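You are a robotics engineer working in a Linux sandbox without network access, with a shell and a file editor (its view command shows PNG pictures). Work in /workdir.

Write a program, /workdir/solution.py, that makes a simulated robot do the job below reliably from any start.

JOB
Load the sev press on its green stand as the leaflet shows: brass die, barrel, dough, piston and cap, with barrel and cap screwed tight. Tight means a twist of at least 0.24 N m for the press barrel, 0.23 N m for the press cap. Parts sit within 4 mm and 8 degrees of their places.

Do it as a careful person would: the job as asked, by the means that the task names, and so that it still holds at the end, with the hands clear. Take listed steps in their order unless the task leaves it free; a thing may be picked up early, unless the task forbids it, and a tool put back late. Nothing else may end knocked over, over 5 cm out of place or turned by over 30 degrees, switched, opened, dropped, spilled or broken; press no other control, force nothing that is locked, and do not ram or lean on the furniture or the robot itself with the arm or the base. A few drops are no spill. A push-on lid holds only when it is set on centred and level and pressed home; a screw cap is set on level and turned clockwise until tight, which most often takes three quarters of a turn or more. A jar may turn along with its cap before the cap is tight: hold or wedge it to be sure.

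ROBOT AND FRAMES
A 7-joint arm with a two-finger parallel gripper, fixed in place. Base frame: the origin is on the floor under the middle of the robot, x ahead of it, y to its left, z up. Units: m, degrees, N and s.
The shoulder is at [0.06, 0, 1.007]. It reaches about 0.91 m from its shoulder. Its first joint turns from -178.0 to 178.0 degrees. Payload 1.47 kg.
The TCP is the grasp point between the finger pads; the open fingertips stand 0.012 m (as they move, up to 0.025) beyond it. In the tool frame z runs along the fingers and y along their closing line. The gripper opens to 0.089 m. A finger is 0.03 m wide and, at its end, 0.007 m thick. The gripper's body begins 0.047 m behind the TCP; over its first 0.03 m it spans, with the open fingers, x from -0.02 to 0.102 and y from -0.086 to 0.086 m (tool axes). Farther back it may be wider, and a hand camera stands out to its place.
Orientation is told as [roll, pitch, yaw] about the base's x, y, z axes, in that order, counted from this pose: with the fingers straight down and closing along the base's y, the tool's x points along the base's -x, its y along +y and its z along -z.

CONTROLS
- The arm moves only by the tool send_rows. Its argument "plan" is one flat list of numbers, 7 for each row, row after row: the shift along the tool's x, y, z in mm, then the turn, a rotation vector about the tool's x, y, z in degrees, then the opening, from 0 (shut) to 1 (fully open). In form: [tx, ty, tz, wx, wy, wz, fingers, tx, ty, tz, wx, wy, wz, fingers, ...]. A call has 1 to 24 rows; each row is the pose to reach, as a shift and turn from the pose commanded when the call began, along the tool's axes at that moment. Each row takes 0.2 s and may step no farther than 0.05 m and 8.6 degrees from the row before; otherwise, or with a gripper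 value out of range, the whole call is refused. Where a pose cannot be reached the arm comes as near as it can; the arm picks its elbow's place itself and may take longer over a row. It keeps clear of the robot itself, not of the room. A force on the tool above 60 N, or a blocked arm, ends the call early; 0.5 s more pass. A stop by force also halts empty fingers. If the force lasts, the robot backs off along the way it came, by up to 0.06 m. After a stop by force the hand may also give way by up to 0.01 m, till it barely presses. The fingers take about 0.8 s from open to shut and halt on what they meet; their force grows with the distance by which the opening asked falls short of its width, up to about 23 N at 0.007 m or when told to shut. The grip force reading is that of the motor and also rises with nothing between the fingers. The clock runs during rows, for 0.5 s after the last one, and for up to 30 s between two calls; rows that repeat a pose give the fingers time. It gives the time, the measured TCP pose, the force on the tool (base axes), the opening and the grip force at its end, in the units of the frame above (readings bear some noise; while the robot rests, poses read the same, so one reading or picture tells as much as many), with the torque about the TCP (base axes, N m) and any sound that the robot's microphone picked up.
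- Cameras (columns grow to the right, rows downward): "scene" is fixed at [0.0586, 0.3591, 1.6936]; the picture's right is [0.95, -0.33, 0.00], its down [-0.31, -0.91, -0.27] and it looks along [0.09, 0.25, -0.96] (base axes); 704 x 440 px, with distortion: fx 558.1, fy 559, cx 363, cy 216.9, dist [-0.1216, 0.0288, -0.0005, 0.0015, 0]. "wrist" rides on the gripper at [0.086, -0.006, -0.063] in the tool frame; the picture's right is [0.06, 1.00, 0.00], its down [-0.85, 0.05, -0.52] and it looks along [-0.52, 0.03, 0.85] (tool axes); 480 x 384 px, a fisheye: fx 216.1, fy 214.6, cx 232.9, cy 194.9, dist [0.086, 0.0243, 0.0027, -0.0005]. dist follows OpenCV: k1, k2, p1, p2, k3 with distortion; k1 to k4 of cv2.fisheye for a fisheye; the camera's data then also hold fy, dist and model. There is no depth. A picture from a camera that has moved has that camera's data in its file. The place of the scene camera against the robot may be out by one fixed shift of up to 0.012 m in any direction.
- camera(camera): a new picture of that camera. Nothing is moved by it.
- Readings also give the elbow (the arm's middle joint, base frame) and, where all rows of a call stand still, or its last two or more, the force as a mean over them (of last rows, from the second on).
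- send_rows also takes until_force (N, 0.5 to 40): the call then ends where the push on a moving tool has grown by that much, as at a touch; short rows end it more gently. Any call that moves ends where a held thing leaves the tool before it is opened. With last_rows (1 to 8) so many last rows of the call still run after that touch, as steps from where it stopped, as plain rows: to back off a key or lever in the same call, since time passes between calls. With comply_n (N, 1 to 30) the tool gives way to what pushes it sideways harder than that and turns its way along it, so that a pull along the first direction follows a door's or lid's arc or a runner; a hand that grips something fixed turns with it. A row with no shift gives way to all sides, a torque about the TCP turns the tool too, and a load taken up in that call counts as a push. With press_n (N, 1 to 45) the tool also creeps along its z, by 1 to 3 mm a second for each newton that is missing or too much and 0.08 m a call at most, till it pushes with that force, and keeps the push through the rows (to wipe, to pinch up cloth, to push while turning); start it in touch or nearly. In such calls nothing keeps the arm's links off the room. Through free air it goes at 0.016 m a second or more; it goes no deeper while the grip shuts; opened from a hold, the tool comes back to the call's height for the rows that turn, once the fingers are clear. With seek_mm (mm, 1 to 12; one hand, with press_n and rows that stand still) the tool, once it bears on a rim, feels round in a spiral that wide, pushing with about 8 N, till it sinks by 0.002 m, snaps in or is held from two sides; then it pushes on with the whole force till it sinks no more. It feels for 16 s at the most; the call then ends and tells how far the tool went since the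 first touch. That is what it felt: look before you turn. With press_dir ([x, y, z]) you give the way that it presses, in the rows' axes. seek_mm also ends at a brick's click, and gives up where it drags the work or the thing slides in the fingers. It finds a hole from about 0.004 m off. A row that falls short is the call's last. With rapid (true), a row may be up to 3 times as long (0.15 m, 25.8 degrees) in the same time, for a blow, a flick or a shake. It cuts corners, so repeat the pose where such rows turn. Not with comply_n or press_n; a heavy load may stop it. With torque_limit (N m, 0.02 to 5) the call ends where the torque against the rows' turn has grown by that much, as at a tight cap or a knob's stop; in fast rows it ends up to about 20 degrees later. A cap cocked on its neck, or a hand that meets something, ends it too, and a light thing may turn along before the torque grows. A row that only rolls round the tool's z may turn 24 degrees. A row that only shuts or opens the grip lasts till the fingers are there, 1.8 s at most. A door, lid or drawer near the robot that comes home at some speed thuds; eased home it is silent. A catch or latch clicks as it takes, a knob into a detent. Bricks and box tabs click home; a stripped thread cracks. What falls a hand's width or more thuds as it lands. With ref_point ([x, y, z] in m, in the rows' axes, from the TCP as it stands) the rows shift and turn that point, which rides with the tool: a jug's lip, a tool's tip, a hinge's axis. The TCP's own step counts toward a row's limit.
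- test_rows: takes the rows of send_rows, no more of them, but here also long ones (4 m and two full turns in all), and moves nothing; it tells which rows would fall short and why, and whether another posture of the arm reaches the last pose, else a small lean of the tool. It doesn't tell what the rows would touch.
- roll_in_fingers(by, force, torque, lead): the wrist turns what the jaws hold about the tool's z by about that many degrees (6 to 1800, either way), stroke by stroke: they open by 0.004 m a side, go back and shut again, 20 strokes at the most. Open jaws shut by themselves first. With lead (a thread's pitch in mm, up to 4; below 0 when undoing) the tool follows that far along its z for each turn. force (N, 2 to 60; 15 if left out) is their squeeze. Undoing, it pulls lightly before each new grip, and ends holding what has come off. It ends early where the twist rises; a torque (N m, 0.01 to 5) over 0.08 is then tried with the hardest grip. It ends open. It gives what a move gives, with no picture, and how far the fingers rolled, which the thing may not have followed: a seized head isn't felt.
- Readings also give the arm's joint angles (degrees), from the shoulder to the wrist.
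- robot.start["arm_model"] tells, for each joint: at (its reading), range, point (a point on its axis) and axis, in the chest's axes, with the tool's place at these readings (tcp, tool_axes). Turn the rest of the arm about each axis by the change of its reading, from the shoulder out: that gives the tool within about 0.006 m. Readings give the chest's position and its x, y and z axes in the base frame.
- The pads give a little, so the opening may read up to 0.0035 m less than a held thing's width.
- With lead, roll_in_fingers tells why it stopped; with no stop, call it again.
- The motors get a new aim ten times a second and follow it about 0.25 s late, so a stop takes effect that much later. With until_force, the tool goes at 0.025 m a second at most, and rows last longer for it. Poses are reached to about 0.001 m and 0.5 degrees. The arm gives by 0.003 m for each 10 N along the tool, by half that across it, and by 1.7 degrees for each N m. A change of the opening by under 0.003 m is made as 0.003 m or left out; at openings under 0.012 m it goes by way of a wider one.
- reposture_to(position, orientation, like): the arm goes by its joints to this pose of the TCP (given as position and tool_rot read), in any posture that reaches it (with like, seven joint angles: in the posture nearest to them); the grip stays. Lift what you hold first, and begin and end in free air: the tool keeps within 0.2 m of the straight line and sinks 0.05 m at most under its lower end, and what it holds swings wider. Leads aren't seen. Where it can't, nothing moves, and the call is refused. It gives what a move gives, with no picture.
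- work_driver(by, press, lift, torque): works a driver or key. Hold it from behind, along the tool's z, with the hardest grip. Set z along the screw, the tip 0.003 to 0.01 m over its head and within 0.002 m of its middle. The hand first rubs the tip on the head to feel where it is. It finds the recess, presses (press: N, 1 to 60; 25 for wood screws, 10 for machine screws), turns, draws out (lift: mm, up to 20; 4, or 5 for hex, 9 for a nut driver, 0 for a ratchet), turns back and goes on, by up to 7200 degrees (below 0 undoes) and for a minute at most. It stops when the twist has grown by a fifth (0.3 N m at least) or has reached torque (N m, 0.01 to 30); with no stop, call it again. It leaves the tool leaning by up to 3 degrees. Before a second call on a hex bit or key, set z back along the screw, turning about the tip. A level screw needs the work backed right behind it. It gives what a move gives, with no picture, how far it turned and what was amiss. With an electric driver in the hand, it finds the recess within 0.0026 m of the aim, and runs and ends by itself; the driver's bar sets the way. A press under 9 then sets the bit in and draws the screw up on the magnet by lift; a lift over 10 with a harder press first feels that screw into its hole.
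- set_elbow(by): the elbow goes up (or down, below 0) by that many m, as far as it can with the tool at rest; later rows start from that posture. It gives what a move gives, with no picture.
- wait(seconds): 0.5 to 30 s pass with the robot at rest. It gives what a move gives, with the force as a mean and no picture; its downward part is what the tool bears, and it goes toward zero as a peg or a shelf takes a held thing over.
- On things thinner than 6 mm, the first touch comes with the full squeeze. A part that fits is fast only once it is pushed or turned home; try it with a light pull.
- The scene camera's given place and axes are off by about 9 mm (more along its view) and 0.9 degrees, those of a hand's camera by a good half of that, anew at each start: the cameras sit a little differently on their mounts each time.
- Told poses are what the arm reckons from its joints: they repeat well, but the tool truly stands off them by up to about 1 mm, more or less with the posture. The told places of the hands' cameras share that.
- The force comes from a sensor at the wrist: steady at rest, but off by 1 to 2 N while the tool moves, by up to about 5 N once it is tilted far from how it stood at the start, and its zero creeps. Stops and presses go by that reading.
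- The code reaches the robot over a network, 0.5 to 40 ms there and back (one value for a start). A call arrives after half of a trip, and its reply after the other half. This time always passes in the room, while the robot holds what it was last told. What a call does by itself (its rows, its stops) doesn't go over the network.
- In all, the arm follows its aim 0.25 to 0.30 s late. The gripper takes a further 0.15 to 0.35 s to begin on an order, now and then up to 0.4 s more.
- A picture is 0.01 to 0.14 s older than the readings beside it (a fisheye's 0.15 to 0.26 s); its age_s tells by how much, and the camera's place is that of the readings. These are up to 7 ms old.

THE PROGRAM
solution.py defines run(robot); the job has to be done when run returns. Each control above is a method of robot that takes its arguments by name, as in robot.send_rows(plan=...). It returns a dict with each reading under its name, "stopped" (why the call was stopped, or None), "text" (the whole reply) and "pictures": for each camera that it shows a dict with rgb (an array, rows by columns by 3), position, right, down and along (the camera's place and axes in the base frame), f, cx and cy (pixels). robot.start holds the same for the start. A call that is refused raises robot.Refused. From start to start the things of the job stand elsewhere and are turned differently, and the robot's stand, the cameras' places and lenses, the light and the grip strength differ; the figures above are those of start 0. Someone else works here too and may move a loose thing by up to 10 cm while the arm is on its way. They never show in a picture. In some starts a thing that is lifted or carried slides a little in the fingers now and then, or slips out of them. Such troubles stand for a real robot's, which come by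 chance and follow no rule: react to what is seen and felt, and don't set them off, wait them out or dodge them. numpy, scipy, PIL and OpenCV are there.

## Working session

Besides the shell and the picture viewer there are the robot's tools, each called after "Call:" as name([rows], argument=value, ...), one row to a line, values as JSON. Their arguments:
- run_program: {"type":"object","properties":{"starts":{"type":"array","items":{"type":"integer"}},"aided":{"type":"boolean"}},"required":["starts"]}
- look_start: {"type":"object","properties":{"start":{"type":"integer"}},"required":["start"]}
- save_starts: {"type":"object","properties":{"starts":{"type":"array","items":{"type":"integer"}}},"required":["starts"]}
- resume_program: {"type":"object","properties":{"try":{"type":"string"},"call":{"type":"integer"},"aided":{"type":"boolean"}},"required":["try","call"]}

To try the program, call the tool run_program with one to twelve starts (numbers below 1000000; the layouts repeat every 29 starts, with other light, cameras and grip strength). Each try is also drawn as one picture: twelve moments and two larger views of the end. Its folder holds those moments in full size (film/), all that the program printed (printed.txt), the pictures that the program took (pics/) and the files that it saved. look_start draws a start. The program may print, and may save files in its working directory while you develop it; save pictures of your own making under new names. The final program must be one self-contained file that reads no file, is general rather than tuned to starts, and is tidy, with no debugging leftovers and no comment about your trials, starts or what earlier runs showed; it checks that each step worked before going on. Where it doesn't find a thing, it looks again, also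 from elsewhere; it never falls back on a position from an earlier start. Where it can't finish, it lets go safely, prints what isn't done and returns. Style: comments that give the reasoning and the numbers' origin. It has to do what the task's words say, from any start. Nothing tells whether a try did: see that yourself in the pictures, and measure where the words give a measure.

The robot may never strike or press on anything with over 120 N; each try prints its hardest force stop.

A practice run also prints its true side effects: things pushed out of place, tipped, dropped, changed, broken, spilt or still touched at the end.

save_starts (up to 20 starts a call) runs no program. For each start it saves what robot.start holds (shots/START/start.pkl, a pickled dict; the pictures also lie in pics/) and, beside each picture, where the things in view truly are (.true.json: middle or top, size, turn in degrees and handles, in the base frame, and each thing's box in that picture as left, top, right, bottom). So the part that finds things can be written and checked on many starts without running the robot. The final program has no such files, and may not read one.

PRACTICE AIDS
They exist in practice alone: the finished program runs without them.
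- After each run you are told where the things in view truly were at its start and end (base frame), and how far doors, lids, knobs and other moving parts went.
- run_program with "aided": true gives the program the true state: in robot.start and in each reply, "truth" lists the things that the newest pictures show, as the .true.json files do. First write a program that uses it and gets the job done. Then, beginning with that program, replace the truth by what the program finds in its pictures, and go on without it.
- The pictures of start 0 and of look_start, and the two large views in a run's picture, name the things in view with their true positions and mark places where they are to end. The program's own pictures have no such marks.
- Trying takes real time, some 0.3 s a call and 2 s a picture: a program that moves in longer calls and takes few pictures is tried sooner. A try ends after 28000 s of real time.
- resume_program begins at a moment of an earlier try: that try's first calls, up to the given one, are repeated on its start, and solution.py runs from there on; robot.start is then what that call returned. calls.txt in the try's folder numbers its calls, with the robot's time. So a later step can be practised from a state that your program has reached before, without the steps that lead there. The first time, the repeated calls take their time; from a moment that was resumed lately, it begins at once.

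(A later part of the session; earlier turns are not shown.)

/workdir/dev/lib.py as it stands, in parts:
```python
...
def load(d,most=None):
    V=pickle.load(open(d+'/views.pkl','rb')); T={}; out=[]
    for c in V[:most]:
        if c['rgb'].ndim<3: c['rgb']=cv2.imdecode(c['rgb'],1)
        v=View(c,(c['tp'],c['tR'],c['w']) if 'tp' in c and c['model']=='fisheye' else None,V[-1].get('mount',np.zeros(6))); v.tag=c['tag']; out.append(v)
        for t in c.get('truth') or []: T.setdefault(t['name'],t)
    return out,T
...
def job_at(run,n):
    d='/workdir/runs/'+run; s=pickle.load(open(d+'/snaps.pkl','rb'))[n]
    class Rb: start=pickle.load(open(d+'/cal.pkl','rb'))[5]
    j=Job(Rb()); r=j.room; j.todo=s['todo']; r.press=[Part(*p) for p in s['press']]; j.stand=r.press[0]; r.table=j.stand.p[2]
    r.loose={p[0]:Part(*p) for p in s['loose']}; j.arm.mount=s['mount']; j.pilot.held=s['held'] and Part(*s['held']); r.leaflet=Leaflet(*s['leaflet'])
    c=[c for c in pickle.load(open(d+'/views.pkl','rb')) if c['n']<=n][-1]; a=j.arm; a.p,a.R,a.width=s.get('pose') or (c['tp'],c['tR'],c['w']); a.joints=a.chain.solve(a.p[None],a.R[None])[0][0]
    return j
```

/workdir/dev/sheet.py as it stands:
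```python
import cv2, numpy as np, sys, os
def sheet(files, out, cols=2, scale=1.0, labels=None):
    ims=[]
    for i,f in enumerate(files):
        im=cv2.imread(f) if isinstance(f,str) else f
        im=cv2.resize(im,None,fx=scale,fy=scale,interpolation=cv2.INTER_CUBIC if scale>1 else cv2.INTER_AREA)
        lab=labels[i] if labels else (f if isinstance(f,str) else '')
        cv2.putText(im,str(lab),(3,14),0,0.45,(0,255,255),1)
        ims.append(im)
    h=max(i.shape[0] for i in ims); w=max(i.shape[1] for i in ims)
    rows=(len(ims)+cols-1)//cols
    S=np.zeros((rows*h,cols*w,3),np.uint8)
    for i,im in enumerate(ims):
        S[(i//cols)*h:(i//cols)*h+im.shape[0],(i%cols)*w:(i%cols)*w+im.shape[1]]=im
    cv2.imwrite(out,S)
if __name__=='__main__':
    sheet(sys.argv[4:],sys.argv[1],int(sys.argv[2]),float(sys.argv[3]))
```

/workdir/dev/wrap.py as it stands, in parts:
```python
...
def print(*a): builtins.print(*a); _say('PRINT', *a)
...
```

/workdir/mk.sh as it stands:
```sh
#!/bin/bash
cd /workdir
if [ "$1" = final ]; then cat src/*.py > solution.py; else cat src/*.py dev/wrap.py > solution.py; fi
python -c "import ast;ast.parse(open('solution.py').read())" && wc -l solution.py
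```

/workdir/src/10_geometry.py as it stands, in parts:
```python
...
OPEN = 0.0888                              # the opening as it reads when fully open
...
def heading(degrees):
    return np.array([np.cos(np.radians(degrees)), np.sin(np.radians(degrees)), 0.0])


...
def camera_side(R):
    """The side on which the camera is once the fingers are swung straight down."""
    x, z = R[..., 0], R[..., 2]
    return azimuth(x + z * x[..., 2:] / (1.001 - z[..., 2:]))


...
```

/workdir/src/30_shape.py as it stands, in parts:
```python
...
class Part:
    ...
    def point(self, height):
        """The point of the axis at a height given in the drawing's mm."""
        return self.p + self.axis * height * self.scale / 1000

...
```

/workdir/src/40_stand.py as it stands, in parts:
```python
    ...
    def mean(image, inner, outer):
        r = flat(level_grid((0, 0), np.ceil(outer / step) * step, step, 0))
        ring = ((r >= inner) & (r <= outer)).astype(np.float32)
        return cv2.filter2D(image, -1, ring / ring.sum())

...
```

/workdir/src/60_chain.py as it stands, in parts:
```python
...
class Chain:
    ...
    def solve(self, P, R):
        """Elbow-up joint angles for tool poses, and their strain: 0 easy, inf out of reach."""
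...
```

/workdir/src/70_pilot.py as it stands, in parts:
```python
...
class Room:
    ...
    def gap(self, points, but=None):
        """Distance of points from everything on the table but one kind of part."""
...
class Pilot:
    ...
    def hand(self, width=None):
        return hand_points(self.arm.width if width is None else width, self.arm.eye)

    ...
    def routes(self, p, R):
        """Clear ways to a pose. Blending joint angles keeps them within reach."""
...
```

Call:
run_program(starts=[200,201,202,203,204,205,206,207,208,209,210,211])

```text
start 200: the program ran to its end; ended at 790 s after 447 calls; force stops 1, the hardest at 68 N; side effects: none; picture: runs/046_start200/film.png
truly, at the start (base frame, m): brass sev die middle [0.3, 0.482, 0.764], turned 59.0 degrees; gram flour dough middle [0.507, 0.244, 0.776], turned 56.0 degrees; press piston middle [0.25, 0.614, 0.758], turned 21.0 degrees; press barrel middle [0.296, 0.349, 0.769], turned -56.0 degrees; press cap middle [0.454, 0.488, 0.761], turned -106.0 degrees; steel gathiya die middle [0.228, 0.43, 0.764], turned 36.0 degrees; die rest middle [0.266, 0.458, 0.752], turned -54.0 degrees; dough saucer middle [0.414, 0.195, 0.746], turned 2.0 degrees
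truly, at the end (base frame, m): press cap middle [0.418, 0.401, 0.958], turned -25.0 degrees; steel gathiya die middle [0.228, 0.43, 0.764], turned 36.0 degrees; dough saucer middle [0.414, 0.195, 0.746], turned 2.0 degrees; die rest middle [0.266, 0.458, 0.752], turned -54.0 degrees
truly, parts that move: teal mailer right front ear turns from 90 (shut) to 0 (open) degrees: -0 at the start, -0 to -0 on the way, -0 at the end; teal mailer right inner wall turns from 90 (shut) to 0 (open) degrees: 0 at the start, 0 to 0 on the way, 0 at the end; teal mailer right wall top turns from 90 (shut) to 0 (open) degrees: 0 at the start, 0 to 0 on the way, 0 at the end; teal mailer right outer wall turns from 90 (shut) to 0 (open) degrees: -0 at the start, -0 to -0 on the way, -0 at the end; teal mailer front wall turns from 90 (shut) to 0 (open) degrees: 0 at the start, 0 to 0 on the way, 0 at the end; teal mailer right back ear turns from 90 (shut) to 0 (open) degrees: 0 at the start, 0 to 0 on the way, 0 at the end
die: done
barrel: done
dough: done
piston: it slipped out of the fingers
piston: it slipped out of the fingers
piston: done
cap: the arm met something
cap: done

start 201: the program ran to its end; ended at 712 s after 409 calls; force stops 0; side effects: none; picture: runs/046_start201/film.png
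truly, at the start (base frame, m): brass sev die middle [0.296, 0.627, 0.765], turned 40.0 degrees; gram flour dough middle [0.388, 0.254, 0.775], turned -74.0 degrees; press piston middle [0.492, 0.422, 0.757], turned 8.0 degrees; press barrel middle [0.314, 0.435, 0.768], turned -68.0 degrees; press cap middle [0.175, 0.44, 0.76], turned -142.0 degrees; steel gathiya die middle [0.209, 0.575, 0.765], turned 30.0 degrees
truly, at the end (base frame, m): press barrel middle [0.363, 0.523, 0.868], turned 1.0 degrees; press cap middle [0.363, 0.523, 0.955], turned 66.0 degrees; dough saucer middle [0.423, 0.361, 0.746], turned 91.0 degrees; steel gathiya die middle [0.209, 0.575, 0.765], turned 30.0 degrees; die rest middle [0.25, 0.599, 0.752], turned -60.0 degrees
truly, parts that move: teal mailer right front ear turns from 90 (shut) to 0 (open) degrees: -0 at the start, -0 to -0 on the way, -0 at the end; teal mailer right inner wall turns from 90 (shut) to 0 (open) degrees: 0 at the start, 0 to 0 on the way, 0 at the end; teal mailer right wall top turns from 90 (shut) to 0 (open) degrees: 0 at the start, 0 to 0 on the way, 0 at the end; teal mailer right outer wall turns from 90 (shut) to 0 (open) degrees: -0 at the start, -0 to -0 on the way, -0 at the end; teal mailer front wall turns from 90 (shut) to 0 (open) degrees: 0 at the start, 0 to 0 on the way, 0 at the end
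die: it slipped out of the fingers
die: done
barrel: done
dough: the fingers missed it
dough: done
piston: done
cap: done

start 202: the program ran to its end; ended at 671 s after 369 calls; force stops 0; side effects: none; picture: runs/046_start202/film.png
truly, at the start (base frame, m): brass sev die middle [0.039, 0.708, 0.768], turned 74.0 degrees; gram flour dough middle [0.14, 0.574, 0.779], turned -120.0 degrees; press piston middle [0.415, 0.571, 0.762], turned 101.0 degrees; press barrel middle [0.13, 0.661, 0.772], turned 124.0 degrees; press cap middle [0.067, 0.534, 0.765], turned -142.0 degrees; steel gathiya die middle [-0.007, 0.625, 0.768], turned 63.0 degrees; dough saucer middle [0.202, 0.508, 0.751], turned 25.0 degrees; die rest middle [0.014, 0.665, 0.757], turned -27.0 degrees
truly, at the end (base frame, m): press barrel middle [0.224, 0.65, 0.866], turned -158.0 degrees; press cap middle [0.224, 0.65, 0.948], turned 140.0 degrees; dough saucer middle [0.202, 0.508, 0.751], turned 25.0 degrees; steel gathiya die middle [-0.007, 0.625, 0.768], turned 63.0 degrees
truly, parts that move: teal mailer right inner wall turns from 90 (shut) to 0 (open) degrees: 0 at the start, 0 to 0 on the way, 0 at the end; teal mailer right wall top turns from 90 (shut) to 0 (open) degrees: 0 at the start, 0 to 0 on the way, 0 at the end; teal mailer right back ear turns from 90 (shut) to 0 (open) degrees: 0 at the start, 0 to 0 on the way, 0 at the end; teal mailer right lid wing turns from 90 (shut) to 0 (open) degrees: 0 at the start, 0 to 0 on the way, 0 at the end; teal mailer right outer wall turns from 90 (shut) to 0 (open) degrees: -0 at the start, -0 to -0 on the way, -0 at the end; teal mailer right front ear turns from 90 (shut) to 0 (open) degrees: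 -0 at the start, -0 to -0 on the way, -0 at the end
die: done
barrel: done
dough: done
piston: done
cap: done

start 203: the program ran to its end; ended at 655 s after 368 calls; force stops 0; side effects: none; picture: runs/046_start203/film.png
truly, at the start (base frame, m): brass sev die middle [0.12, 0.636, 0.767], turned 32.0 degrees; gram flour dough middle [0.119, 0.51, 0.781], turned -71.0 degrees; press piston middle [0.039, 0.764, 0.762], turned 93.0 degrees; press barrel middle [0.344, 0.493, 0.773], turned -114.0 degrees; press cap middle [-0.012, 0.474, 0.755], turned 130.0 degrees; dough saucer middle [0.185, 0.372, 0.749], turned 72.0 degrees; steel gathiya die middle [0.061, 0.568, 0.767], turned 47.0 degrees
truly, at the end (base frame, m): press barrel middle [0.231, 0.561, 0.879], turned -129.0 degrees; press cap middle [0.231, 0.561, 0.972], turned 132.0 degrees; dough saucer middle [0.185, 0.372, 0.749], turned 72.0 degrees; steel gathiya die middle [0.061, 0.568, 0.767], turned 47.0 degrees; die rest middle [0.092, 0.602, 0.755], turned -43.0 degrees
truly, parts that move: teal mailer right inner wall turns from 90 (shut) to 0 (open) degrees: 0 at the start, 0 to 0 on the way, 0 at the end; teal mailer right wall top turns from 90 (shut) to 0 (open) degrees: 0 at the start, 0 to 0 on the way, 0 at the end; teal mailer right front ear turns from 90 (shut) to 0 (open) degrees: -0 at the start, -0 to -0 on the way, -0 at the end; teal mailer right outer wall turns from 90 (shut) to 0 (open) degrees: -0 at the start, -0 to -0 on the way, -0 at the end; teal mailer right back ear turns from 90 (shut) to 0 (open) degrees: 0 at the start, 0 to 0 on the way, 0 at the end; teal mailer front wall turns from 90 (shut) to 0 (open) degrees: 0 at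 the start, 0 to 0 on the way, 0 at the end; teal mailer right lid wing turns from 90 (shut) to 0 (open) degrees: 0 at the start, 0 to 0 on the way, 0 at the end
die: done
barrel: done
dough: done
piston: done
cap: done

start 204: the program ran to its end; ended at 600 s after 333 calls; force stops 0; side effects: none; picture: runs/046_start204/film.png
truly, at the start (base frame, m): brass sev die middle [0.337, 0.567, 0.769], turned -140.0 degrees; gram flour dough middle [0.175, 0.622, 0.78], turned 167.0 degrees; press piston middle [0.37, 0.411, 0.762], turned -169.0 degrees; press barrel middle [0.562, 0.338, 0.772], turned -94.0 degrees; press cap middle [0.479, 0.435, 0.765], turned -146.0 degrees; steel gathiya die middle [0.267, 0.499, 0.769], turned 44.0 degrees; die rest middle [0.3, 0.532, 0.756], turned -46.0 degrees
truly, at the end (base frame, m): press barrel middle [0.432, 0.536, 0.872], turned -20.0 degrees; press cap middle [0.432, 0.536, 0.959], turned -91.0 degrees; steel gathiya die middle [0.267, 0.499, 0.769], turned 44.0 degrees; dough saucer middle [0.43, 0.317, 0.75], turned 74.0 degrees; die rest middle [0.3, 0.532, 0.756], turned -46.0 degrees
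truly, parts that move: teal mailer right lid wing turns from 90 (shut) to 0 (open) degrees: 0 at the start, 0 to 0 on the way, 0 at the end; teal mailer right inner wall turns from 90 (shut) to 0 (open) degrees: 0 at the start, 0 to 0 on the way, 0 at the end; teal mailer right back ear turns from 90 (shut) to 0 (open) degrees: 0 at the start, 0 to 0 on the way, 0 at the end; teal mailer right wall top turns from 90 (shut) to 0 (open) degrees: 0 at the start, 0 to 0 on the way, 0 at the end; teal mailer right outer wall turns from 90 (shut) to 0 (open) degrees: -0 at the start, -0 to -0 on the way, -0 at the end; teal mailer right front ear turns from 90 (shut) to 0 (open) degrees: -0 at the start, -0 to -0 on the way, -0 at the end
die: done
barrel: done
dough: done
piston: done
cap: done

start 205: the program ran to its end; ended at 934 s after 557 calls; force stops 0; side effects: none; picture: runs/046_start205/film.png
truly, at the start (base frame, m): brass sev die middle [0.328, 0.593, 0.775], turned 170.0 degrees; gram flour dough middle [0.227, 0.385, 0.783], turned 159.0 degrees; press piston middle [0.289, 0.407, 0.767], turned 65.0 degrees; press barrel middle [0.53, 0.486, 0.777], turned 51.0 degrees; press cap middle [0.475, 0.384, 0.77], turned -155.0 degrees; steel gathiya die middle [0.238, 0.609, 0.775], turned -10.0 degrees; die rest middle [0.282, 0.601, 0.763], turned -100.0 degrees; peanut chikki bar middle [0.176, 0.708, 0.762], turned -98.0 degrees; dough saucer middle [0.363, 0.257, 0.757], turned 20.0 degrees; teal mailer right inner wall middle [-0.003, 0.758, 0.754], turned to 0.0 degrees (shut 90.0, open 0.0)
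truly, at the end (base frame, m): press barrel middle [0.404, 0.504, 0.867], turned -65.0 degrees; press cap middle [0.404, 0.504, 0.947], turned 136.0 degrees; dough saucer middle [0.363, 0.257, 0.757], turned 20.0 degrees; steel gathiya die middle [0.238, 0.609, 0.775], turned -10.0 degrees; die rest middle [0.282, 0.601, 0.763], turned -100.0 degrees
truly, parts that move: teal mailer right inner wall turns from 90 (shut) to 0 (open) degrees: 0 at the start, 0 to 0 on the way, 0 at the end; teal mailer right wall top turns from 90 (shut) to 0 (open) degrees: 0 at the start, 0 to 0 on the way, 0 at the end; teal mailer right lid wing turns from 90 (shut) to 0 (open) degrees: 0 at the start, 0 to 0 on the way, 0 at the end; teal mailer right back ear turns from 90 (shut) to 0 (open) degrees: 0 at the start, 0 to 0 on the way, 0 at the end; teal mailer right outer wall turns from 90 (shut) to 0 (open) degrees: -0 at the start, -0 to -0 on the way, -0 at the end
die: done
barrel: it has been moved
barrel: it slipped out of the fingers
barrel: done
dough: it slipped out of the fingers
dough: it slipped out of the fingers
dough: done
piston: it slipped out of the fingers
piston: done
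cap: done

start 206: the program ran to its end; ended at 770 s after 441 calls; force stops 0; side effects: none; picture: runs/046_start206/film.png
truly, at the start (base frame, m): brass sev die middle [0.276, 0.459, 0.777], turned -127.0 degrees; gram flour dough middle [0.446, 0.471, 0.787], turned -103.0 degrees; press piston middle [0.466, 0.298, 0.769], turned 96.0 degrees; press barrel middle [0.532, 0.413, 0.78], turned -94.0 degrees; press cap middle [0.383, 0.557, 0.773], turned 24.0 degrees; steel gathiya die middle [0.197, 0.417, 0.777], turned 25.0 degrees; die rest middle [0.236, 0.435, 0.765], turned -65.0 degrees; teal mailer right inner wall middle [0.014, 0.658, 0.755], turned to 0.0 degrees (shut 90.0, open 0.0); teal mailer right wall top middle [-0.011, 0.681, 0.755], turned to 0.0 degrees (shut 90.0, open 0.0); peanut chikki bar middle [0.14, 0.708, 0.763], turned 8.0 degrees; teal mailer right front ear middle [-0.103, 0.65, 0.755], turned to -0.0 degrees (shut 90.0, open 0.0); teal mailer right outer wall middle [-0.036, 0.705, 0.755], turned to -0.0 degrees (shut 90.0, open 0.0)
truly, at the end (base frame, m): press barrel middle [0.376, 0.425, 0.88], turned 179.0 degrees; press cap middle [0.376, 0.425, 0.968], turned -37.0 degrees; steel gathiya die middle [0.197, 0.417, 0.777], turned 25.0 degrees; die rest middle [0.236, 0.435, 0.765], turned -65.0 degrees; dough saucer middle [0.362, 0.172, 0.758], turned 55.0 degrees
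truly, parts that move: teal mailer right inner wall turns from 90 (shut) to 0 (open) degrees: 0 at the start, 0 to 0 on the way, 0 at the end; teal mailer right wall top turns from 90 (shut) to 0 (open) degrees: 0 at the start, 0 to 0 on the way, 0 at the end; teal mailer right front ear turns from 90 (shut) to 0 (open) degrees: -0 at the start, -0 to -0 on the way, -0 at the end; teal mailer right outer wall turns from 90 (shut) to 0 (open) degrees: -0 at the start, -0 to -0 on the way, -0 at the end; teal mailer right back ear turns from 90 (shut) to 0 (open) degrees: 0 at the start, 0 to 0 on the way, 0 at the end; teal mailer right lid wing turns from 90 (shut) to 0 (open) degrees: 0 at the start, 0 to 0 on the way, 0 at the end
die: done
barrel: it has been moved
barrel: done
dough: done
piston: it slipped out of the fingers
piston: done
cap: done

start 207: the program ran to its end; ended at 737 s after 412 calls; force stops 0; side effects: none; picture: runs/046_start207/film.png
truly, at the start (base frame, m): brass sev die middle [0.74, 0.128, 0.77], turned -157.0 degrees; gram flour dough middle [0.394, -0.087, 0.78], turned 76.0 degrees; press piston middle [0.492, 0.052, 0.762], turned 77.0 degrees; press barrel middle [0.596, -0.113, 0.773], turned -120.0 degrees; press cap middle [0.708, -0.018, 0.765], turned 124.0 degrees; dough saucer middle [0.494, -0.092, 0.75], turned 6.0 degrees; steel gathiya die middle [0.652, 0.146, 0.77], turned -14.0 degrees
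truly, at the end (base frame, m): press barrel middle [0.634, 0.05, 0.875], turned -16.0 degrees; press cap middle [0.634, 0.05, 0.965], turned -15.0 degrees; dough saucer middle [0.494, -0.092, 0.75], turned 6.0 degrees; steel gathiya die middle [0.652, 0.146, 0.77], turned -14.0 degrees; die rest middle [0.694, 0.135, 0.757], turned -104.0 degrees
truly, parts that move: teal mailer right lid wing turns from 90 (shut) to 0 (open) degrees: 0 at the start, 0 to 0 on the way, 0 at the end; teal mailer right back ear turns from 90 (shut) to 0 (open) degrees: 0 at the start, 0 to 0 on the way, 0 at the end; teal mailer right inner wall turns from 90 (shut) to 0 (open) degrees: 0 at the start, 0 to 0 on the way, 0 at the end; teal mailer tuck flap turns from 90 (shut) to 0 (open) degrees: -0 at the start, -0 to -0 on the way, -0 at the end
die: done
barrel: it slipped out of the fingers
barrel: done
dough: done
piston: done
cap: done

start 208: the program ran to its end; ended at 635 s after 350 calls; force stops 0; side effects: none; picture: runs/046_start208/film.png
truly, at the start (base frame, m): brass sev die middle [0.571, 0.237, 0.762], turned -38.0 degrees; gram flour dough middle [0.386, 0.187, 0.777], turned 82.0 degrees; press piston middle [0.378, 0.056, 0.758], turned 108.0 degrees; press barrel middle [0.699, -0.002, 0.769], turned -11.0 degrees; press cap middle [0.491, 0.027, 0.764], turned 117.0 degrees; dough saucer middle [0.389, -0.078, 0.746], turned -10.0 degrees
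truly, at the end (base frame, m): press barrel middle [0.575, 0.031, 0.874], turned 10.0 degrees; press cap middle [0.575, 0.031, 0.967], turned 124.0 degrees; dough saucer middle [0.389, -0.078, 0.746], turned -10.0 degrees; steel gathiya die middle [0.483, 0.264, 0.762], turned -18.0 degrees; die rest middle [0.528, 0.25, 0.751], turned -108.0 degrees; leaflet middle [0.834, 0.008, 0.874], turned -101.0 degrees
truly, parts that move: teal mailer right lid wing turns from 90 (shut) to 0 (open) degrees: 0 at the start, 0 to 0 on the way, 0 at the end; teal mailer tuck flap turns from 90 (shut) to 0 (open) degrees: -0 at the start, -0 to -0 on the way, -0 at the end; teal mailer lid turns from 90 (shut) to 0 (open) degrees: -0 at the start, -0 to -0 on the way, -0 at the end; teal mailer right back ear turns from 90 (shut) to 0 (open) degrees: 0 at the start, 0 to 0 on the way, 0 at the end; teal mailer back wall turns from 90 (shut) to 0 (open) degrees: -0 at the start, -0 to -0 on the way, -0 at the end; teal mailer right inner wall turns from 90 (shut) to 0 (open) degrees: 0 at the start, 0 to 0 on the way, 0 at the end; teal mailer right wall top turns from 90 (shut) to 0 (open) degrees: 0 at the start, 0 to 0 on the way, 0 at the end
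die: done
barrel: done
dough: done
piston: done
cap: done

start 209: the program ran to its end; ended at 766 s after 431 calls; force stops 0; side effects: none; picture: runs/046_start209/film.png
truly, at the start (base frame, m): brass sev die middle [0.289, 0.705, 0.776], turned 65.0 degrees; gram flour dough middle [0.387, 0.618, 0.788], turned 165.0 degrees; press piston middle [0.411, 0.462, 0.768], turned -55.0 degrees; press barrel middle [0.598, 0.466, 0.779], turned 79.0 degrees; press cap middle [0.311, 0.521, 0.771], turned 159.0 degrees; dough saucer middle [0.445, 0.328, 0.757], turned 77.0 degrees
truly, at the end (base frame, m): press barrel middle [0.434, 0.55, 0.877], turned -24.0 degrees; press cap middle [0.434, 0.55, 0.963], turned -122.0 degrees; dough saucer middle [0.445, 0.328, 0.757], turned 77.0 degrees
truly, parts that move: teal mailer right lid wing turns from 90 (shut) to 0 (open) degrees: 0 at the start, 0 to 0 on the way, 0 at the end; teal mailer tuck flap turns from 90 (shut) to 0 (open) degrees: -0 at the start, -0 to -0 on the way, -0 at the end; teal mailer lid turns from 90 (shut) to 0 (open) degrees: -0 at the start, -0 to -0 on the way, -0 at the end; teal mailer right back ear turns from 90 (shut) to 0 (open) degrees: 0 at the start, 0 to 0 on the way, 0 at the end; teal mailer back wall turns from 90 (shut) to 0 (open) degrees: -0 at the start, -0 to -0 on the way, -0 at the end; teal mailer right inner wall turns from 90 (shut) to 0 (open) degrees: 0 at the start, 0 to 0 on the way, 0 at the end; teal mailer right wall top turns from 90 (shut) to 0 (open) degrees: 0 at the start, 0 to 0 on the way, 0 at the end
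die: done
barrel: done
dough: done
piston: done
cap: it slipped out of the fingers
cap: done

start 210: the program ran to its end; ended at 670 s after 362 calls; force stops 0; side effects: none; picture: runs/046_start210/film.png
truly, at the start (base frame, m): brass sev die middle [0.057, 0.551, 0.764], turned -140.0 degrees; gram flour dough middle [0.198, 0.664, 0.777], turned -33.0 degrees; press piston middle [0.316, 0.61, 0.759], turned -177.0 degrees; press barrel middle [0.375, 0.47, 0.77], turned 26.0 degrees; press cap middle [0.118, 0.415, 0.762], turned 14.0 degrees; steel gathiya die middle [-0.02, 0.522, 0.764], turned 23.0 degrees; die rest middle [0.02, 0.539, 0.752], turned -67.0 degrees; peanut chikki bar middle [-0.027, 0.717, 0.752], turned -36.0 degrees
truly, at the end (base frame, m): press barrel middle [0.215, 0.53, 0.873], turned 180.0 degrees; press cap middle [0.215, 0.53, 0.963], turned 114.0 degrees; dough saucer middle [0.229, 0.273, 0.747], turned 56.0 degrees; steel gathiya die middle [-0.02, 0.523, 0.764], turned 23.0 degrees; die rest middle [0.02, 0.539, 0.752], turned -67.0 degrees
truly, parts that move: teal mailer right front ear turns from 90 (shut) to 0 (open) degrees: -0 at the start, -0 to -0 on the way, -0 at the end; teal mailer right inner wall turns from 90 (shut) to 0 (open) degrees: 0 at the start, 0 to 0 on the way, 0 at the end; teal mailer front wall turns from 90 (shut) to 0 (open) degrees: 0 at the start, 0 to 0 on the way, 0 at the end; teal mailer right wall top turns from 90 (shut) to 0 (open) degrees: 0 at the start, 0 to 0 on the way, 0 at the end; teal mailer right outer wall turns from 90 (shut) to 0 (open) degrees: -0 at the start, -0 to -0 on the way, -0 at the end
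die: done
barrel: done
dough: done
piston: done
cap: done

start 211: the program ran to its end; ended at 772 s after 431 calls; force stops 0; side effects: none; picture: runs/046_start211/film.png
truly, at the start (base frame, m): brass sev die middle [0.185, 0.737, 0.766], turned 68.0 degrees; gram flour dough middle [0.439, 0.471, 0.776], turned -176.0 degrees; press piston middle [0.15, 0.373, 0.759], turned 37.0 degrees; press barrel middle [0.315, 0.652, 0.769], turned 121.0 degrees; press cap middle [0.213, 0.518, 0.762], turned 1.0 degrees; dough saucer middle [0.239, 0.352, 0.748], turned 23.0 degrees; steel gathiya die middle [0.175, 0.642, 0.766], turned 83.0 degrees
truly, at the end (base frame, m): press barrel middle [0.293, 0.554, 0.865], turned 143.0 degrees; press cap middle [0.293, 0.554, 0.949], turned -36.0 degrees; dough saucer middle [0.239, 0.352, 0.748], turned 23.0 degrees; steel gathiya die middle [0.175, 0.642, 0.766], turned 83.0 degrees
truly, parts that move: teal mailer right front ear turns from 90 (shut) to 0 (open) degrees: -0 at the start, -0 to -0 on the way, -0 at the end; teal mailer right inner wall turns from 90 (shut) to 0 (open) degrees: 0 at the start, 0 to 0 on the way, 0 at the end; teal mailer right wall top turns from 90 (shut) to 0 (open) degrees: 0 at the start, 0 to 0 on the way, 0 at the end; teal mailer right outer wall turns from 90 (shut) to 0 (open) degrees: -0 at the start, -0 to -0 on the way, -0 at the end; teal mailer front wall turns from 90 (shut) to 0 (open) degrees: 0 at the start, 0 to 0 on the way, 0 at the end; teal mailer right back ear turns from 90 (shut) to 0 (open) degrees: 0 at the start, 0 to 0 on the way, 0 at the end; teal mailer left front ear turns from 90 (shut) to 0 (open) degrees: -0 at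 the start, -0 to -0 on the way, -0 at the end
die: done
barrel: it needs another hold to go in
barrel: done
dough: done
piston: the fingers missed it
piston: done
cap: done
```

```bash
cd /workdir && cp solution.py bak/final1.py && grep -n -i "force\|stop" runs/046_start200/calls.txt | tail -30 | cut -c1-220; sed -n '340,385p' runs/046_start200/calls.txt | cut -c1-60 | tr '\n' ';'; ls runs/046_start200/pics | tail -12
```

```text
340 575.5 s send_rows;341 576.7 s send_rows;342 576.9 s test_rows;343 579.2 s send_rows;344 579.2 s camera;345 579.3 s test_rows;346 584.7 s send_rows;347 585.6 s send_rows;348 585.7 s camera;349 586.5 s test_rows;350 589.0 s send_rows;351 589.0 s test_rows;352 590.2 s send_rows;353 590.2 s test_rows;354 591.2 s send_rows;355 592.4 s send_rows;356 593.5 s send_rows;357 593.6 s test_rows;358 596.2 s send_rows;359 596.2 s camera;360 596.3 s test_rows;361 604.5 s send_rows;362 604.5 s camera;363 605.3 s test_rows;364 607.6 s send_rows;365 607.6 s test_rows;366 608.8 s send_rows;367 608.9 s test_rows;368 610.1 s send_rows;369 610.1 s test_rows;370 613.4 s send_rows;371 613.4 s camera;372 615.4 s send_rows;373 619.8 s send_rows;374 620.9 s send_rows;375 622.7 s send_rows;376 622.7 s camera;377 625.3 s send_rows;378 625.6 s test_rows;379 641.9 s send_rows;380 652.0 s send_rows;381 652.0 s camera;382 653.7 s test_rows;383 655.0 s send_rows;384 655.0 s camera;385 656.7 s send_rows;429_wrist.json
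429_wrist.png
443_wrist.json
443_wrist.png
446_wrist.json
446_wrist.png
488_wrist.json
488_wrist.png
491_wrist.json
491_wrist.png
495_wrist.json
495_wrist.png
```

View /workdir/runs/046_start200/film.png

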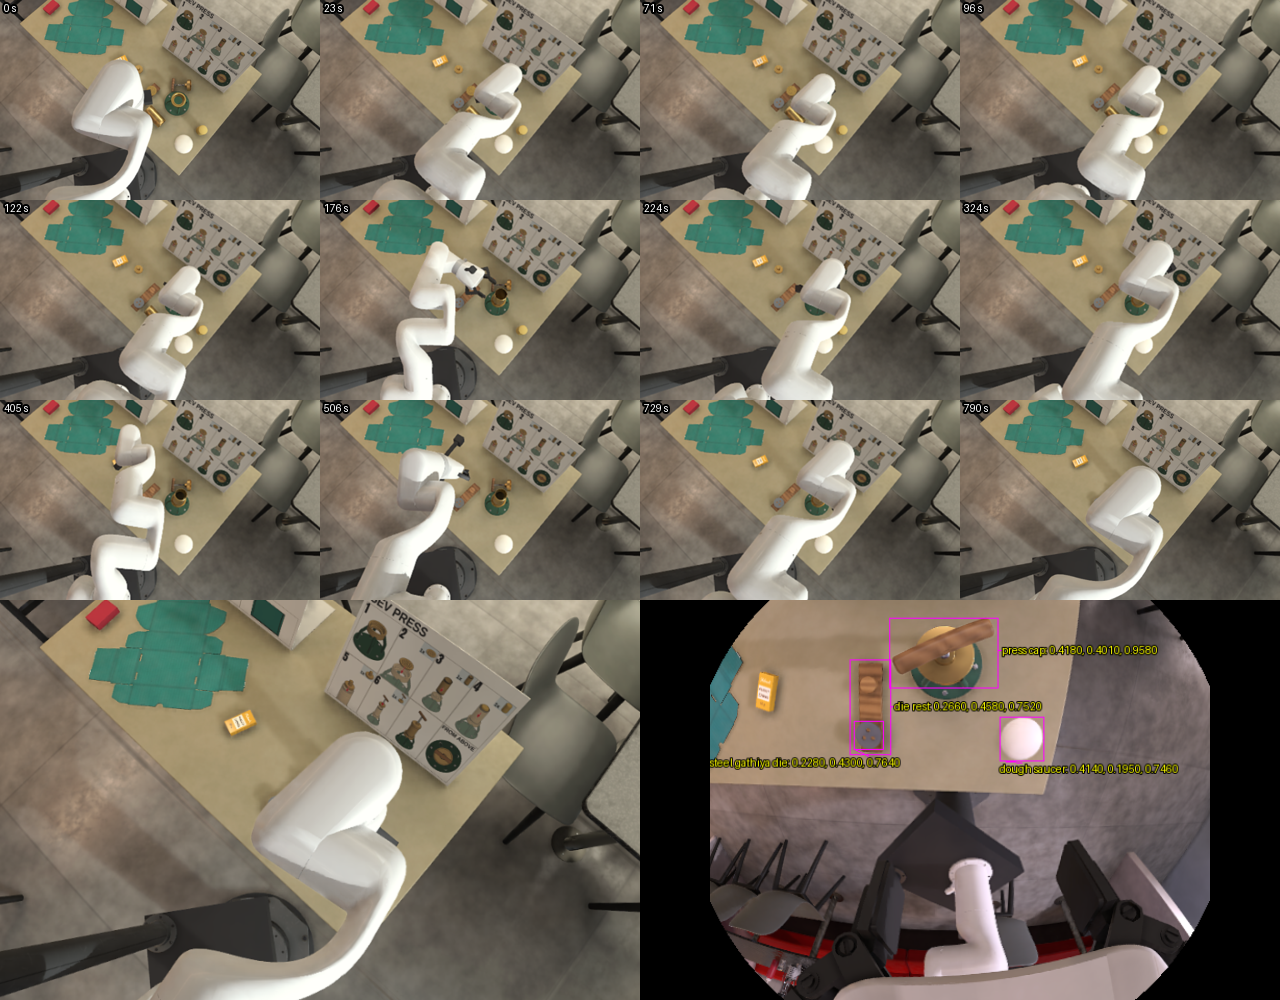

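```bash
cd /workdir && ./mk.sh
```

```text
1876 solution.py
```

Call:
run_program(starts=[200,229,84], aided=true)

```text
start 200: the program ran to its end; ended at 829 s after 431 calls; force stops 1, the hardest at 64 N; side effects: none; picture: runs/047_start200/film.png
truly, at the start (base frame, m): brass sev die middle [0.3, 0.482, 0.764], turned 59.0 degrees; gram flour dough middle [0.507, 0.244, 0.776], turned 56.0 degrees; press piston middle [0.25, 0.614, 0.758], turned 21.0 degrees; press barrel middle [0.296, 0.349, 0.769], turned -56.0 degrees; press cap middle [0.454, 0.488, 0.761], turned -106.0 degrees; steel gathiya die middle [0.228, 0.43, 0.764], turned 36.0 degrees; die rest middle [0.266, 0.458, 0.752], turned -54.0 degrees; dough saucer middle [0.414, 0.195, 0.746], turned 2.0 degrees
truly, at the end (base frame, m): press cap middle [0.418, 0.401, 0.958], turned -14.0 degrees; steel gathiya die middle [0.228, 0.43, 0.764], turned 36.0 degrees; dough saucer middle [0.414, 0.195, 0.746], turned 2.0 degrees; die rest middle [0.266, 0.458, 0.752], turned -54.0 degrees
truly, parts that move: teal mailer right front ear turns from 90 (shut) to 0 (open) degrees: -0 at the start, -0 to -0 on the way, -0 at the end; teal mailer right inner wall turns from 90 (shut) to 0 (open) degrees: 0 at the start, 0 to 0 on the way, 0 at the end; teal mailer right wall top turns from 90 (shut) to 0 (open) degrees: 0 at the start, 0 to 0 on the way, 0 at the end; teal mailer right outer wall turns from 90 (shut) to 0 (open) degrees: -0 at the start, -0 to -0 on the way, -0 at the end; teal mailer front wall turns from 90 (shut) to 0 (open) degrees: 0 at the start, 0 to 0 on the way, 0 at the end; teal mailer right back ear turns from 90 (shut) to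 0 (open) degrees: 0 at the start, 0 to 0 on the way, 0 at the end; teal mailer left front ear turns from 90 (shut) to 0 (open) degrees: -0 at the start, -0 to -0 on the way, -0 at the end
die: done
barrel: done
dough: done
piston: it slipped out of the fingers
piston: done
cap: the arm met something
cap: it has slid far in the fingers
cap: done

start 229: the program ran to its end; ended at 656 s after 378 calls; force stops 0; side effects: none; picture: runs/047_start229/film.png
truly, at the start (base frame, m): brass sev die middle [0.3, 0.482, 0.764], turned 59.0 degrees; gram flour dough middle [0.507, 0.244, 0.776], turned 56.0 degrees; press piston middle [0.25, 0.614, 0.758], turned 21.0 degrees; press barrel middle [0.296, 0.349, 0.769], turned -56.0 degrees; press cap middle [0.453, 0.495, 0.761], turned -111.0 degrees; dough saucer middle [0.414, 0.195, 0.746], turned 2.0 degrees; steel gathiya die middle [0.228, 0.43, 0.764], turned 36.0 degrees; die rest middle [0.266, 0.458, 0.752], turned -54.0 degrees
truly, at the end (base frame, m): press barrel middle [0.418, 0.401, 0.87], turned -125.0 degrees; press cap middle [0.418, 0.401, 0.958], turned -14.0 degrees; steel gathiya die middle [0.228, 0.43, 0.764], turned 36.0 degrees; dough saucer middle [0.414, 0.195, 0.746], turned 2.0 degrees; die rest middle [0.266, 0.458, 0.752], turned -54.0 degrees
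truly, parts that move: teal mailer right front ear turns from 90 (shut) to 0 (open) degrees: -0 at the start, -0 to -0 on the way, -0 at the end; teal mailer right inner wall turns from 90 (shut) to 0 (open) degrees: 0 at the start, 0 to 0 on the way, 0 at the end; teal mailer right wall top turns from 90 (shut) to 0 (open) degrees: 0 at the start, 0 to 0 on the way, 0 at the end; teal mailer right outer wall turns from 90 (shut) to 0 (open) degrees: -0 at the start, -0 to -0 on the way, -0 at the end; teal mailer front wall turns from 90 (shut) to 0 (open) degrees: 0 at the start, 0 to 0 on the way, 0 at the end; teal mailer right back ear turns from 90 (shut) to 0 (open) degrees: 0 at the start, 0 to 0 on the way, 0 at the end
die: done
barrel: done
dough: done
piston: the fingers missed it
piston: done
cap: done

start 84: the program ran to its end; ended at 762 s after 433 calls; force stops 0; side effects: none; picture: runs/047_start84/film.png
truly, at the start (base frame, m): brass sev die middle [0.3, 0.482, 0.764], turned 59.0 degrees; gram flour dough middle [0.507, 0.244, 0.776], turned 56.0 degrees; press piston middle [0.25, 0.614, 0.758], turned 21.0 degrees; press barrel middle [0.296, 0.349, 0.769], turned -56.0 degrees; press cap middle [0.454, 0.491, 0.761], turned -108.0 degrees; dough saucer middle [0.414, 0.195, 0.746], turned 2.0 degrees; steel gathiya die middle [0.228, 0.43, 0.764], turned 36.0 degrees; die rest middle [0.266, 0.458, 0.752], turned -54.0 degrees
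truly, at the end (base frame, m): press barrel middle [0.418, 0.401, 0.87], turned -127.0 degrees; press cap middle [0.418, 0.401, 0.958], turned -94.0 degrees; steel gathiya die middle [0.228, 0.43, 0.764], turned 36.0 degrees; dough saucer middle [0.414, 0.195, 0.746], turned 2.0 degrees; die rest middle [0.266, 0.458, 0.752], turned -54.0 degrees
truly, parts that move: teal mailer right front ear turns from 90 (shut) to 0 (open) degrees: -0 at the start, -0 to -0 on the way, -0 at the end; teal mailer right inner wall turns from 90 (shut) to 0 (open) degrees: 0 at the start, 0 to 0 on the way, 0 at the end; teal mailer right wall top turns from 90 (shut) to 0 (open) degrees: 0 at the start, 0 to 0 on the way, 0 at the end; teal mailer right outer wall turns from 90 (shut) to 0 (open) degrees: -0 at the start, -0 to -0 on the way, -0 at the end; teal mailer front wall turns from 90 (shut) to 0 (open) degrees: 0 at the start, 0 to 0 on the way, 0 at the end; teal mailer right back ear turns from 90 (shut) to 0 (open) degrees: 0 at the start, 0 to 0 on the way, 0 at the end
die: it slipped out of the fingers
die: it slipped out of the fingers
die: done
barrel: done
dough: done
piston: done
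cap: it slipped out of the fingers
cap: done
```

```bash
cd /workdir && sed -n '/piston: done/,$p' runs/047_start200/log.txt | head -22 | cut -c1-420; for s in 229 84; do echo; sed -n '/piston: done/,$p' runs/047_start$s/log.txt | head -6 | cut -c1-300; done
```

```text
293  510 PRINT piston: done
301  522 locate cap [0.454 0.488 0.761] tilt 106 err [ 0.3  0.2 -0.1] true tilt 106 sup 0.63 v42 
301  522 choose_grip cost 0.51 slant 100 lean 6 cam -0.98 open 0.022 
307  528   stop row 3: the force on the tool passed its limit at   [0.4298, 0.5017, 0.8549] F [0.5, 0.1, -0.2] Tz 0.01 w 0.0889 0.1  
307  528 PRINT cap: the arm met something
315  541 locate cap [0.454 0.488 0.761] tilt 106 err [-0.1  0.2 -0.1] true tilt 106 sup 0.66 v44 
315  541 choose_grip cost 0.50 slant 100 lean 6 cam -0.98 open 0.022 
317  544   stop row 9: the force on the tool changed by as much a  [0.4546, 0.4867, 0.8625] F [1.4, 1.4, 0.0] Tz 0.11 w 0.0889 0.1  
319  546   stop row 3: the force on the tool changed by as much a  [0.4612, 0.4851, 0.864] F [0.8, 0.4, -0.3] Tz 0.09 w 0.0889 0.1  
321  547   stop row 2: the force on the tool changed by as much a  [0.4642, 0.4844, 0.8648] F [-0.2, 0.2, -0.5] Tz -0.03 w 0.0889 0.0  
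331  562     pick {'short': 0.0}
331  562 pick w 0.0097 27.2 v46  0.75 0.75 
335  589 slide SLID 11.8 cap [0.418 0.401 0.984] tilt 9 err [ 3.8 -2.3  2. ] true tilt 3 w 0.0097 28.1 v47  0.00 0.57 
335  589 PRINT cap: it has slid far in the fingers
340  628   stop row 12: the force on the tool changed by as much   [0.1627, 0.5497, 0.7767] F [-0.4, 0.1, -3.1] Tz 0.01 w 0.0097 27.8  
341  629   stop row 3: the force on the tool changed by as much a  [0.1627, 0.5497, 0.7765] F [-0.2, 0.3, -3.2] Tz -0.01 w 0.0097 27.9  
343  634 put_down  
350  643 locate cap [0.182 0.542 0.762] tilt 108 err [-0.1  0.4  0.7] true tilt 106 sup 0.70 v49 
350  643 choose_grip cost 0.47 slant 100 lean 8 cam -0.98 open 0.022 
361  662     pick {'short': 0.001}
361  662 pick w 0.0097 28.1 v51  0.76 0.76 
365  693 slide SLID 1.6 cap [0.42  0.4   0.992] tilt 1 err [ 1.8 -1.  -1.8] true tilt 1 w 0.0097 27.9 v52  0.68 

288  487 PRINT piston: done
296  498 locate cap [0.454 0.494 0.762] tilt 107 err [ 1.2 -1.   1. ] true tilt 106 sup 0.63 v43 
296  498 choose_grip cost 0.48 slant 100 lean 7 cam -0.98 open 0.022 
307  515     pick {'short': 0.001}
307  515 pick w 0.0096 28.5 v45  0.72 0.72 
311  525 slide same cap [0.419 0.4   0.994] tilt 0 err [0.4 0.1 0.1] true tilt 1 w 0.0096 28.1 v46  0.66 

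291  505 PRINT piston: done
298  514 locate cap [0.454 0.492 0.762] tilt 107 err [0.4 0.8 0.9] true tilt 106 sup 0.68 v43 
298  514 choose_grip cost 0.48 slant 100 lean 7 cam -0.98 open 0.022 
317  536   stop row 10: the held thing left the tool; the command  [0.4501, 0.4965, 0.811] F [0.9, 0.3, 0.3] Tz -0.05 w 0.0 21.8  
319  538 PRINT cap: it slipped out of the fingers
326  549     sight_on_press {'share': 0.413}
```

```bash
cd /workdir && sed -n '299,323p' runs/047_start200/calls.txt | tr '\n' ';'; echo; cat > dev/t49.py <<'E'
from lib import *
run='047_start200'
V=pickle.load(open('runs/'+run+'/views.pkl','rb')); sn=pickle.load(open('runs/'+run+'/snaps.pkl','rb')); print({k:v['at'] for k,v in sn.items()})
print([(i,c['n'],c['tag']) for i,c in enumerate(V)][40:48])
j=job_at(run,[k for k in sn if 307<=k<312][0]); bar=j.room.press[1]; print('barrel',bar.p,bar.point(99.5),bar.scale, 'eye',j.arm.eye)
def rep(p,R):
    H=j.pilot.hand(OPEN); g=j.room.gap(p+H@R.T); i=g.argmin()
    rim=bar.point(99.5)+np.array([heading(a) for a in range(0,360,5)])*0.0253*bar.scale; L=(rim-p)@R
    k=np.linalg.norm(L-H[i],axis=1).argmin()
    return '%s gap %.1f hand pt %s rim pt %s rim centre %s'%(p,1000*g[i],(1000*H[i]).round(),(1000*L[k]).round(),(1000*L.mean(0)).round())
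print('after stop',rep(j.arm.p,j.arm.R), j.arm.R[:,2], camera_side(j.arm.R))
c=V[45]; print('pregrasp',rep(c['tp'],c['tR']), c['tR'][:,2], camera_side(c['tR']))
for p in ([0.4546, 0.4867, 0.8625],[0.4612, 0.4851, 0.864],[0.4642, 0.4844, 0.8648]): print(rep(np.array(p),c['tR']))
for k in (42,44):
    a=j.arm; a.p,a.R=V[k]['tp'],V[k]['tR']; a.joints=a.chain.solve(a.p[None],a.R[None])[0][0]
    W=next(j.pilot.routes(c['tp'],c['tR'])); print('route from',k,a.p,camera_side(a.R))
    for p,R in zip(*W): print('  ',rep(p,R),round(camera_side(R)))
E
python dev/t49.py
```

```text
299 521.1 s send_rows;300 522.4 s send_rows;301 522.5 s camera;302 523.2 s test_rows;303 525.8 s send_rows;304 525.8 s test_rows;305 527.0 s send_rows;306 527.0 s test_rows;307 528.0 s send_rows;308 529.2 s send_rows;309 530.3 s send_rows;310 530.4 s test_rows;311 533.0 s send_rows;312 533.0 s camera;313 533.1 s test_rows;314 541.3 s send_rows;315 541.3 s camera;316 542.1 s test_rows;317 544.4 s send_rows;318 544.4 s test_rows;319 545.6 s send_rows;320 545.6 s test_rows;321 546.9 s send_rows;322 546.9 s test_rows;323 549.2 s send_rows;
{41: 'pick', 56: 'set_in', 75: 'pick', 93: 'set_in', 108: 'screwed_on', 161: 'pick', 178: 'set_in', 212: 'pick', 230: 'set_in', 244: 'pick', 275: 'set_in', 294: 'pick', 309: 'pick', 331: 'set_in', 344: 'pick', 361: 'set_in', 378: 'screwed_on'}
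[(40, 278, 'look'), (41, 297, 'close_views'), (42, 301, 'close_views'), (43, 312, 'close_views'), (44, 315, 'close_views'), (45, 324, 'pick'), (46, 329, 'look'), (47, 335, 'look')]
barrel [0.4181 0.4004 0.818 ] [0.4181 0.4004 0.9197] 1.022276807761942 eye [ 0.0902 -0.0046 -0.0606]
after stop [0.4261 0.5046 0.8541] gap -4.4 hand pt [ 14.  84. -56.] rim pt [ 12.  81. -64.] rim centre [ 25. 104. -62.] [ 0.1241 -0.0349 -0.9917] -13.419390519107475
pregrasp [0.4456 0.507  0.8469] gap 10.3 hand pt [ 14.  84. -56.] rim pt [ 13.  95. -57.] rim centre [ 15. 120. -52.] [ 0.0544 -0.1946 -0.9794] -18.451843998925305
[0.4546 0.4867 0.8625] gap 3.4 hand pt [  0.  72. -42.] rim pt [ -1.  76. -45.] rim centre [ -2. 102. -41.]
[0.4612 0.4851 0.864 ] gap 4.3 hand pt [-14.  72. -42.] rim pt [-12.  77. -45.] rim centre [ -9. 102. -40.]
[0.4642 0.4844 0.8648] gap 4.1 hand pt [-14.  72. -42.] rim pt [-13.  77. -44.] rim centre [-12. 102. -40.]
route from 42 [0.449  0.4949 0.8811] -68.90000000000002
   [0.4483 0.4973 0.8798] gap 27.9 hand pt [ 25.  51. -48.] rim pt [ 48.  63. -38.] rim centre [ 72.  73. -37.] -62
   [0.4477 0.4995 0.8786] gap 27.2 hand pt [ 14.  72. -42.] rim pt [ 40.  78. -37.] rim centre [ 66.  83. -36.] -55
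   [0.4472 0.5015 0.8775] gap 22.6 hand pt [ 14.  72. -42.] rim pt [ 34.  82. -36.] rim centre [ 58.  91. -34.] -47
   [0.4467 0.5032 0.8764] gap 19.2 hand pt [ 14.  72. -42.] rim pt [ 28.  83. -35.] rim centre [ 48.  99. -32.] -40
   [0.4463 0.5046 0.8755] gap 17.7 hand pt [ 14.  72. -42.] rim pt [ 23.  85. -34.] rim centre [ 37. 106. -30.] -33
   [0.446  0.5059 0.8747] gap 18.6 hand pt [ 14.  72. -42.] rim pt [ 19.  87. -32.] rim centre [ 25. 112. -28.] -26
   [0.4456 0.5069 0.874 ] gap 21.8 hand pt [ 14.  72. -42.] rim pt [ 13.  90. -30.] rim centre [ 13. 116. -26.] -19
   [0.4456 0.507  0.8469] gap 10.3 hand pt [ 14.  84. -56.] rim pt [ 13.  95. -57.] rim centre [ 15. 120. -52.] -18
   [0.4456 0.507  0.8469] gap 10.3 hand pt [ 14.  84. -56.] rim pt [ 13.  95. -57.] rim centre [ 15. 120. -52.] -18
   [0.4456 0.507  0.8469] gap 10.3 hand pt [ 14.  84. -56.] rim pt [ 13.  95. -57.] rim centre [ 15. 120. -52.] -18
route from 44 [0.4504 0.4803 0.8828] 50.79973833078146
   [0.45   0.4838 0.8818] gap 30.0 hand pt [-16.  44.  12.] rim pt [-55.  40. -37.] rim centre [-81.  39. -37.] 44
   [0.4495 0.4871 0.8808] gap 29.4 hand pt [-25.  51. -48.] rim pt [-52.  50. -36.] rim centre [-78.  52. -36.] 37
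   [0.4491 0.4902 0.8798] gap 26.4 hand pt [-25.  51. -48.] rim pt [-48.  58. -36.] rim centre [-73.  64. -35.] 30
   [0.4486 0.4932 0.8789] gap 25.0 hand pt [-25.  51. -48.] rim pt [-43.  63. -35.] rim centre [-65.  76. -34.] 23
   [0.4482 0.4959 0.878 ] gap 20.4 hand pt [-14.  72. -42.] rim pt [-31.  79. -34.] rim centre [-56.  87. -33.] 16
   [0.4477 0.4984 0.8771] gap 16.1 hand pt [-14.  72. -42.] rim pt [-25.  80. -34.] rim centre [-45.  96. -32.] 9
   [0.4472 0.5008 0.8763] gap 14.5 hand pt [-14.  72. -42.] rim pt [-20.  81. -33.] rim centre [-32. 104. -30.] 2
   [0.4467 0.503  0.8755] gap 15.9 hand pt [-14.  72. -42.] rim pt [-16.  85. -33.] rim centre [-19. 110. -29.] -4
   [0.4462 0.5051 0.8747] gap 19.8 hand pt [  0.  72. -42.] rim pt [ -2.  89. -31.] rim centre [ -4. 114. -27.] -11
   [0.4456 0.5069 0.874 ] gap 22.1 hand pt [ 14.  72. -42.] rim pt [ 12.  90. -30.] rim centre [ 11. 116. -26.] -18
   [0.4456 0.507  0.8469] gap 10.3 hand pt [ 14.  84. -56.] rim pt [ 13.  95. -57.] rim centre [ 15. 120. -52.] -18
   [0.4456 0.507  0.8469] gap 10.3 hand pt [ 14.  84. -56.] rim pt [ 13.  95. -57.] rim centre [ 15. 120. -52.] -18
   [0.4456 0.507  0.8469] gap 10.3 hand pt [ 14.  84. -56.] rim pt [ 13.  95. -57.] rim centre [ 15. 120. -52.] -18
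```

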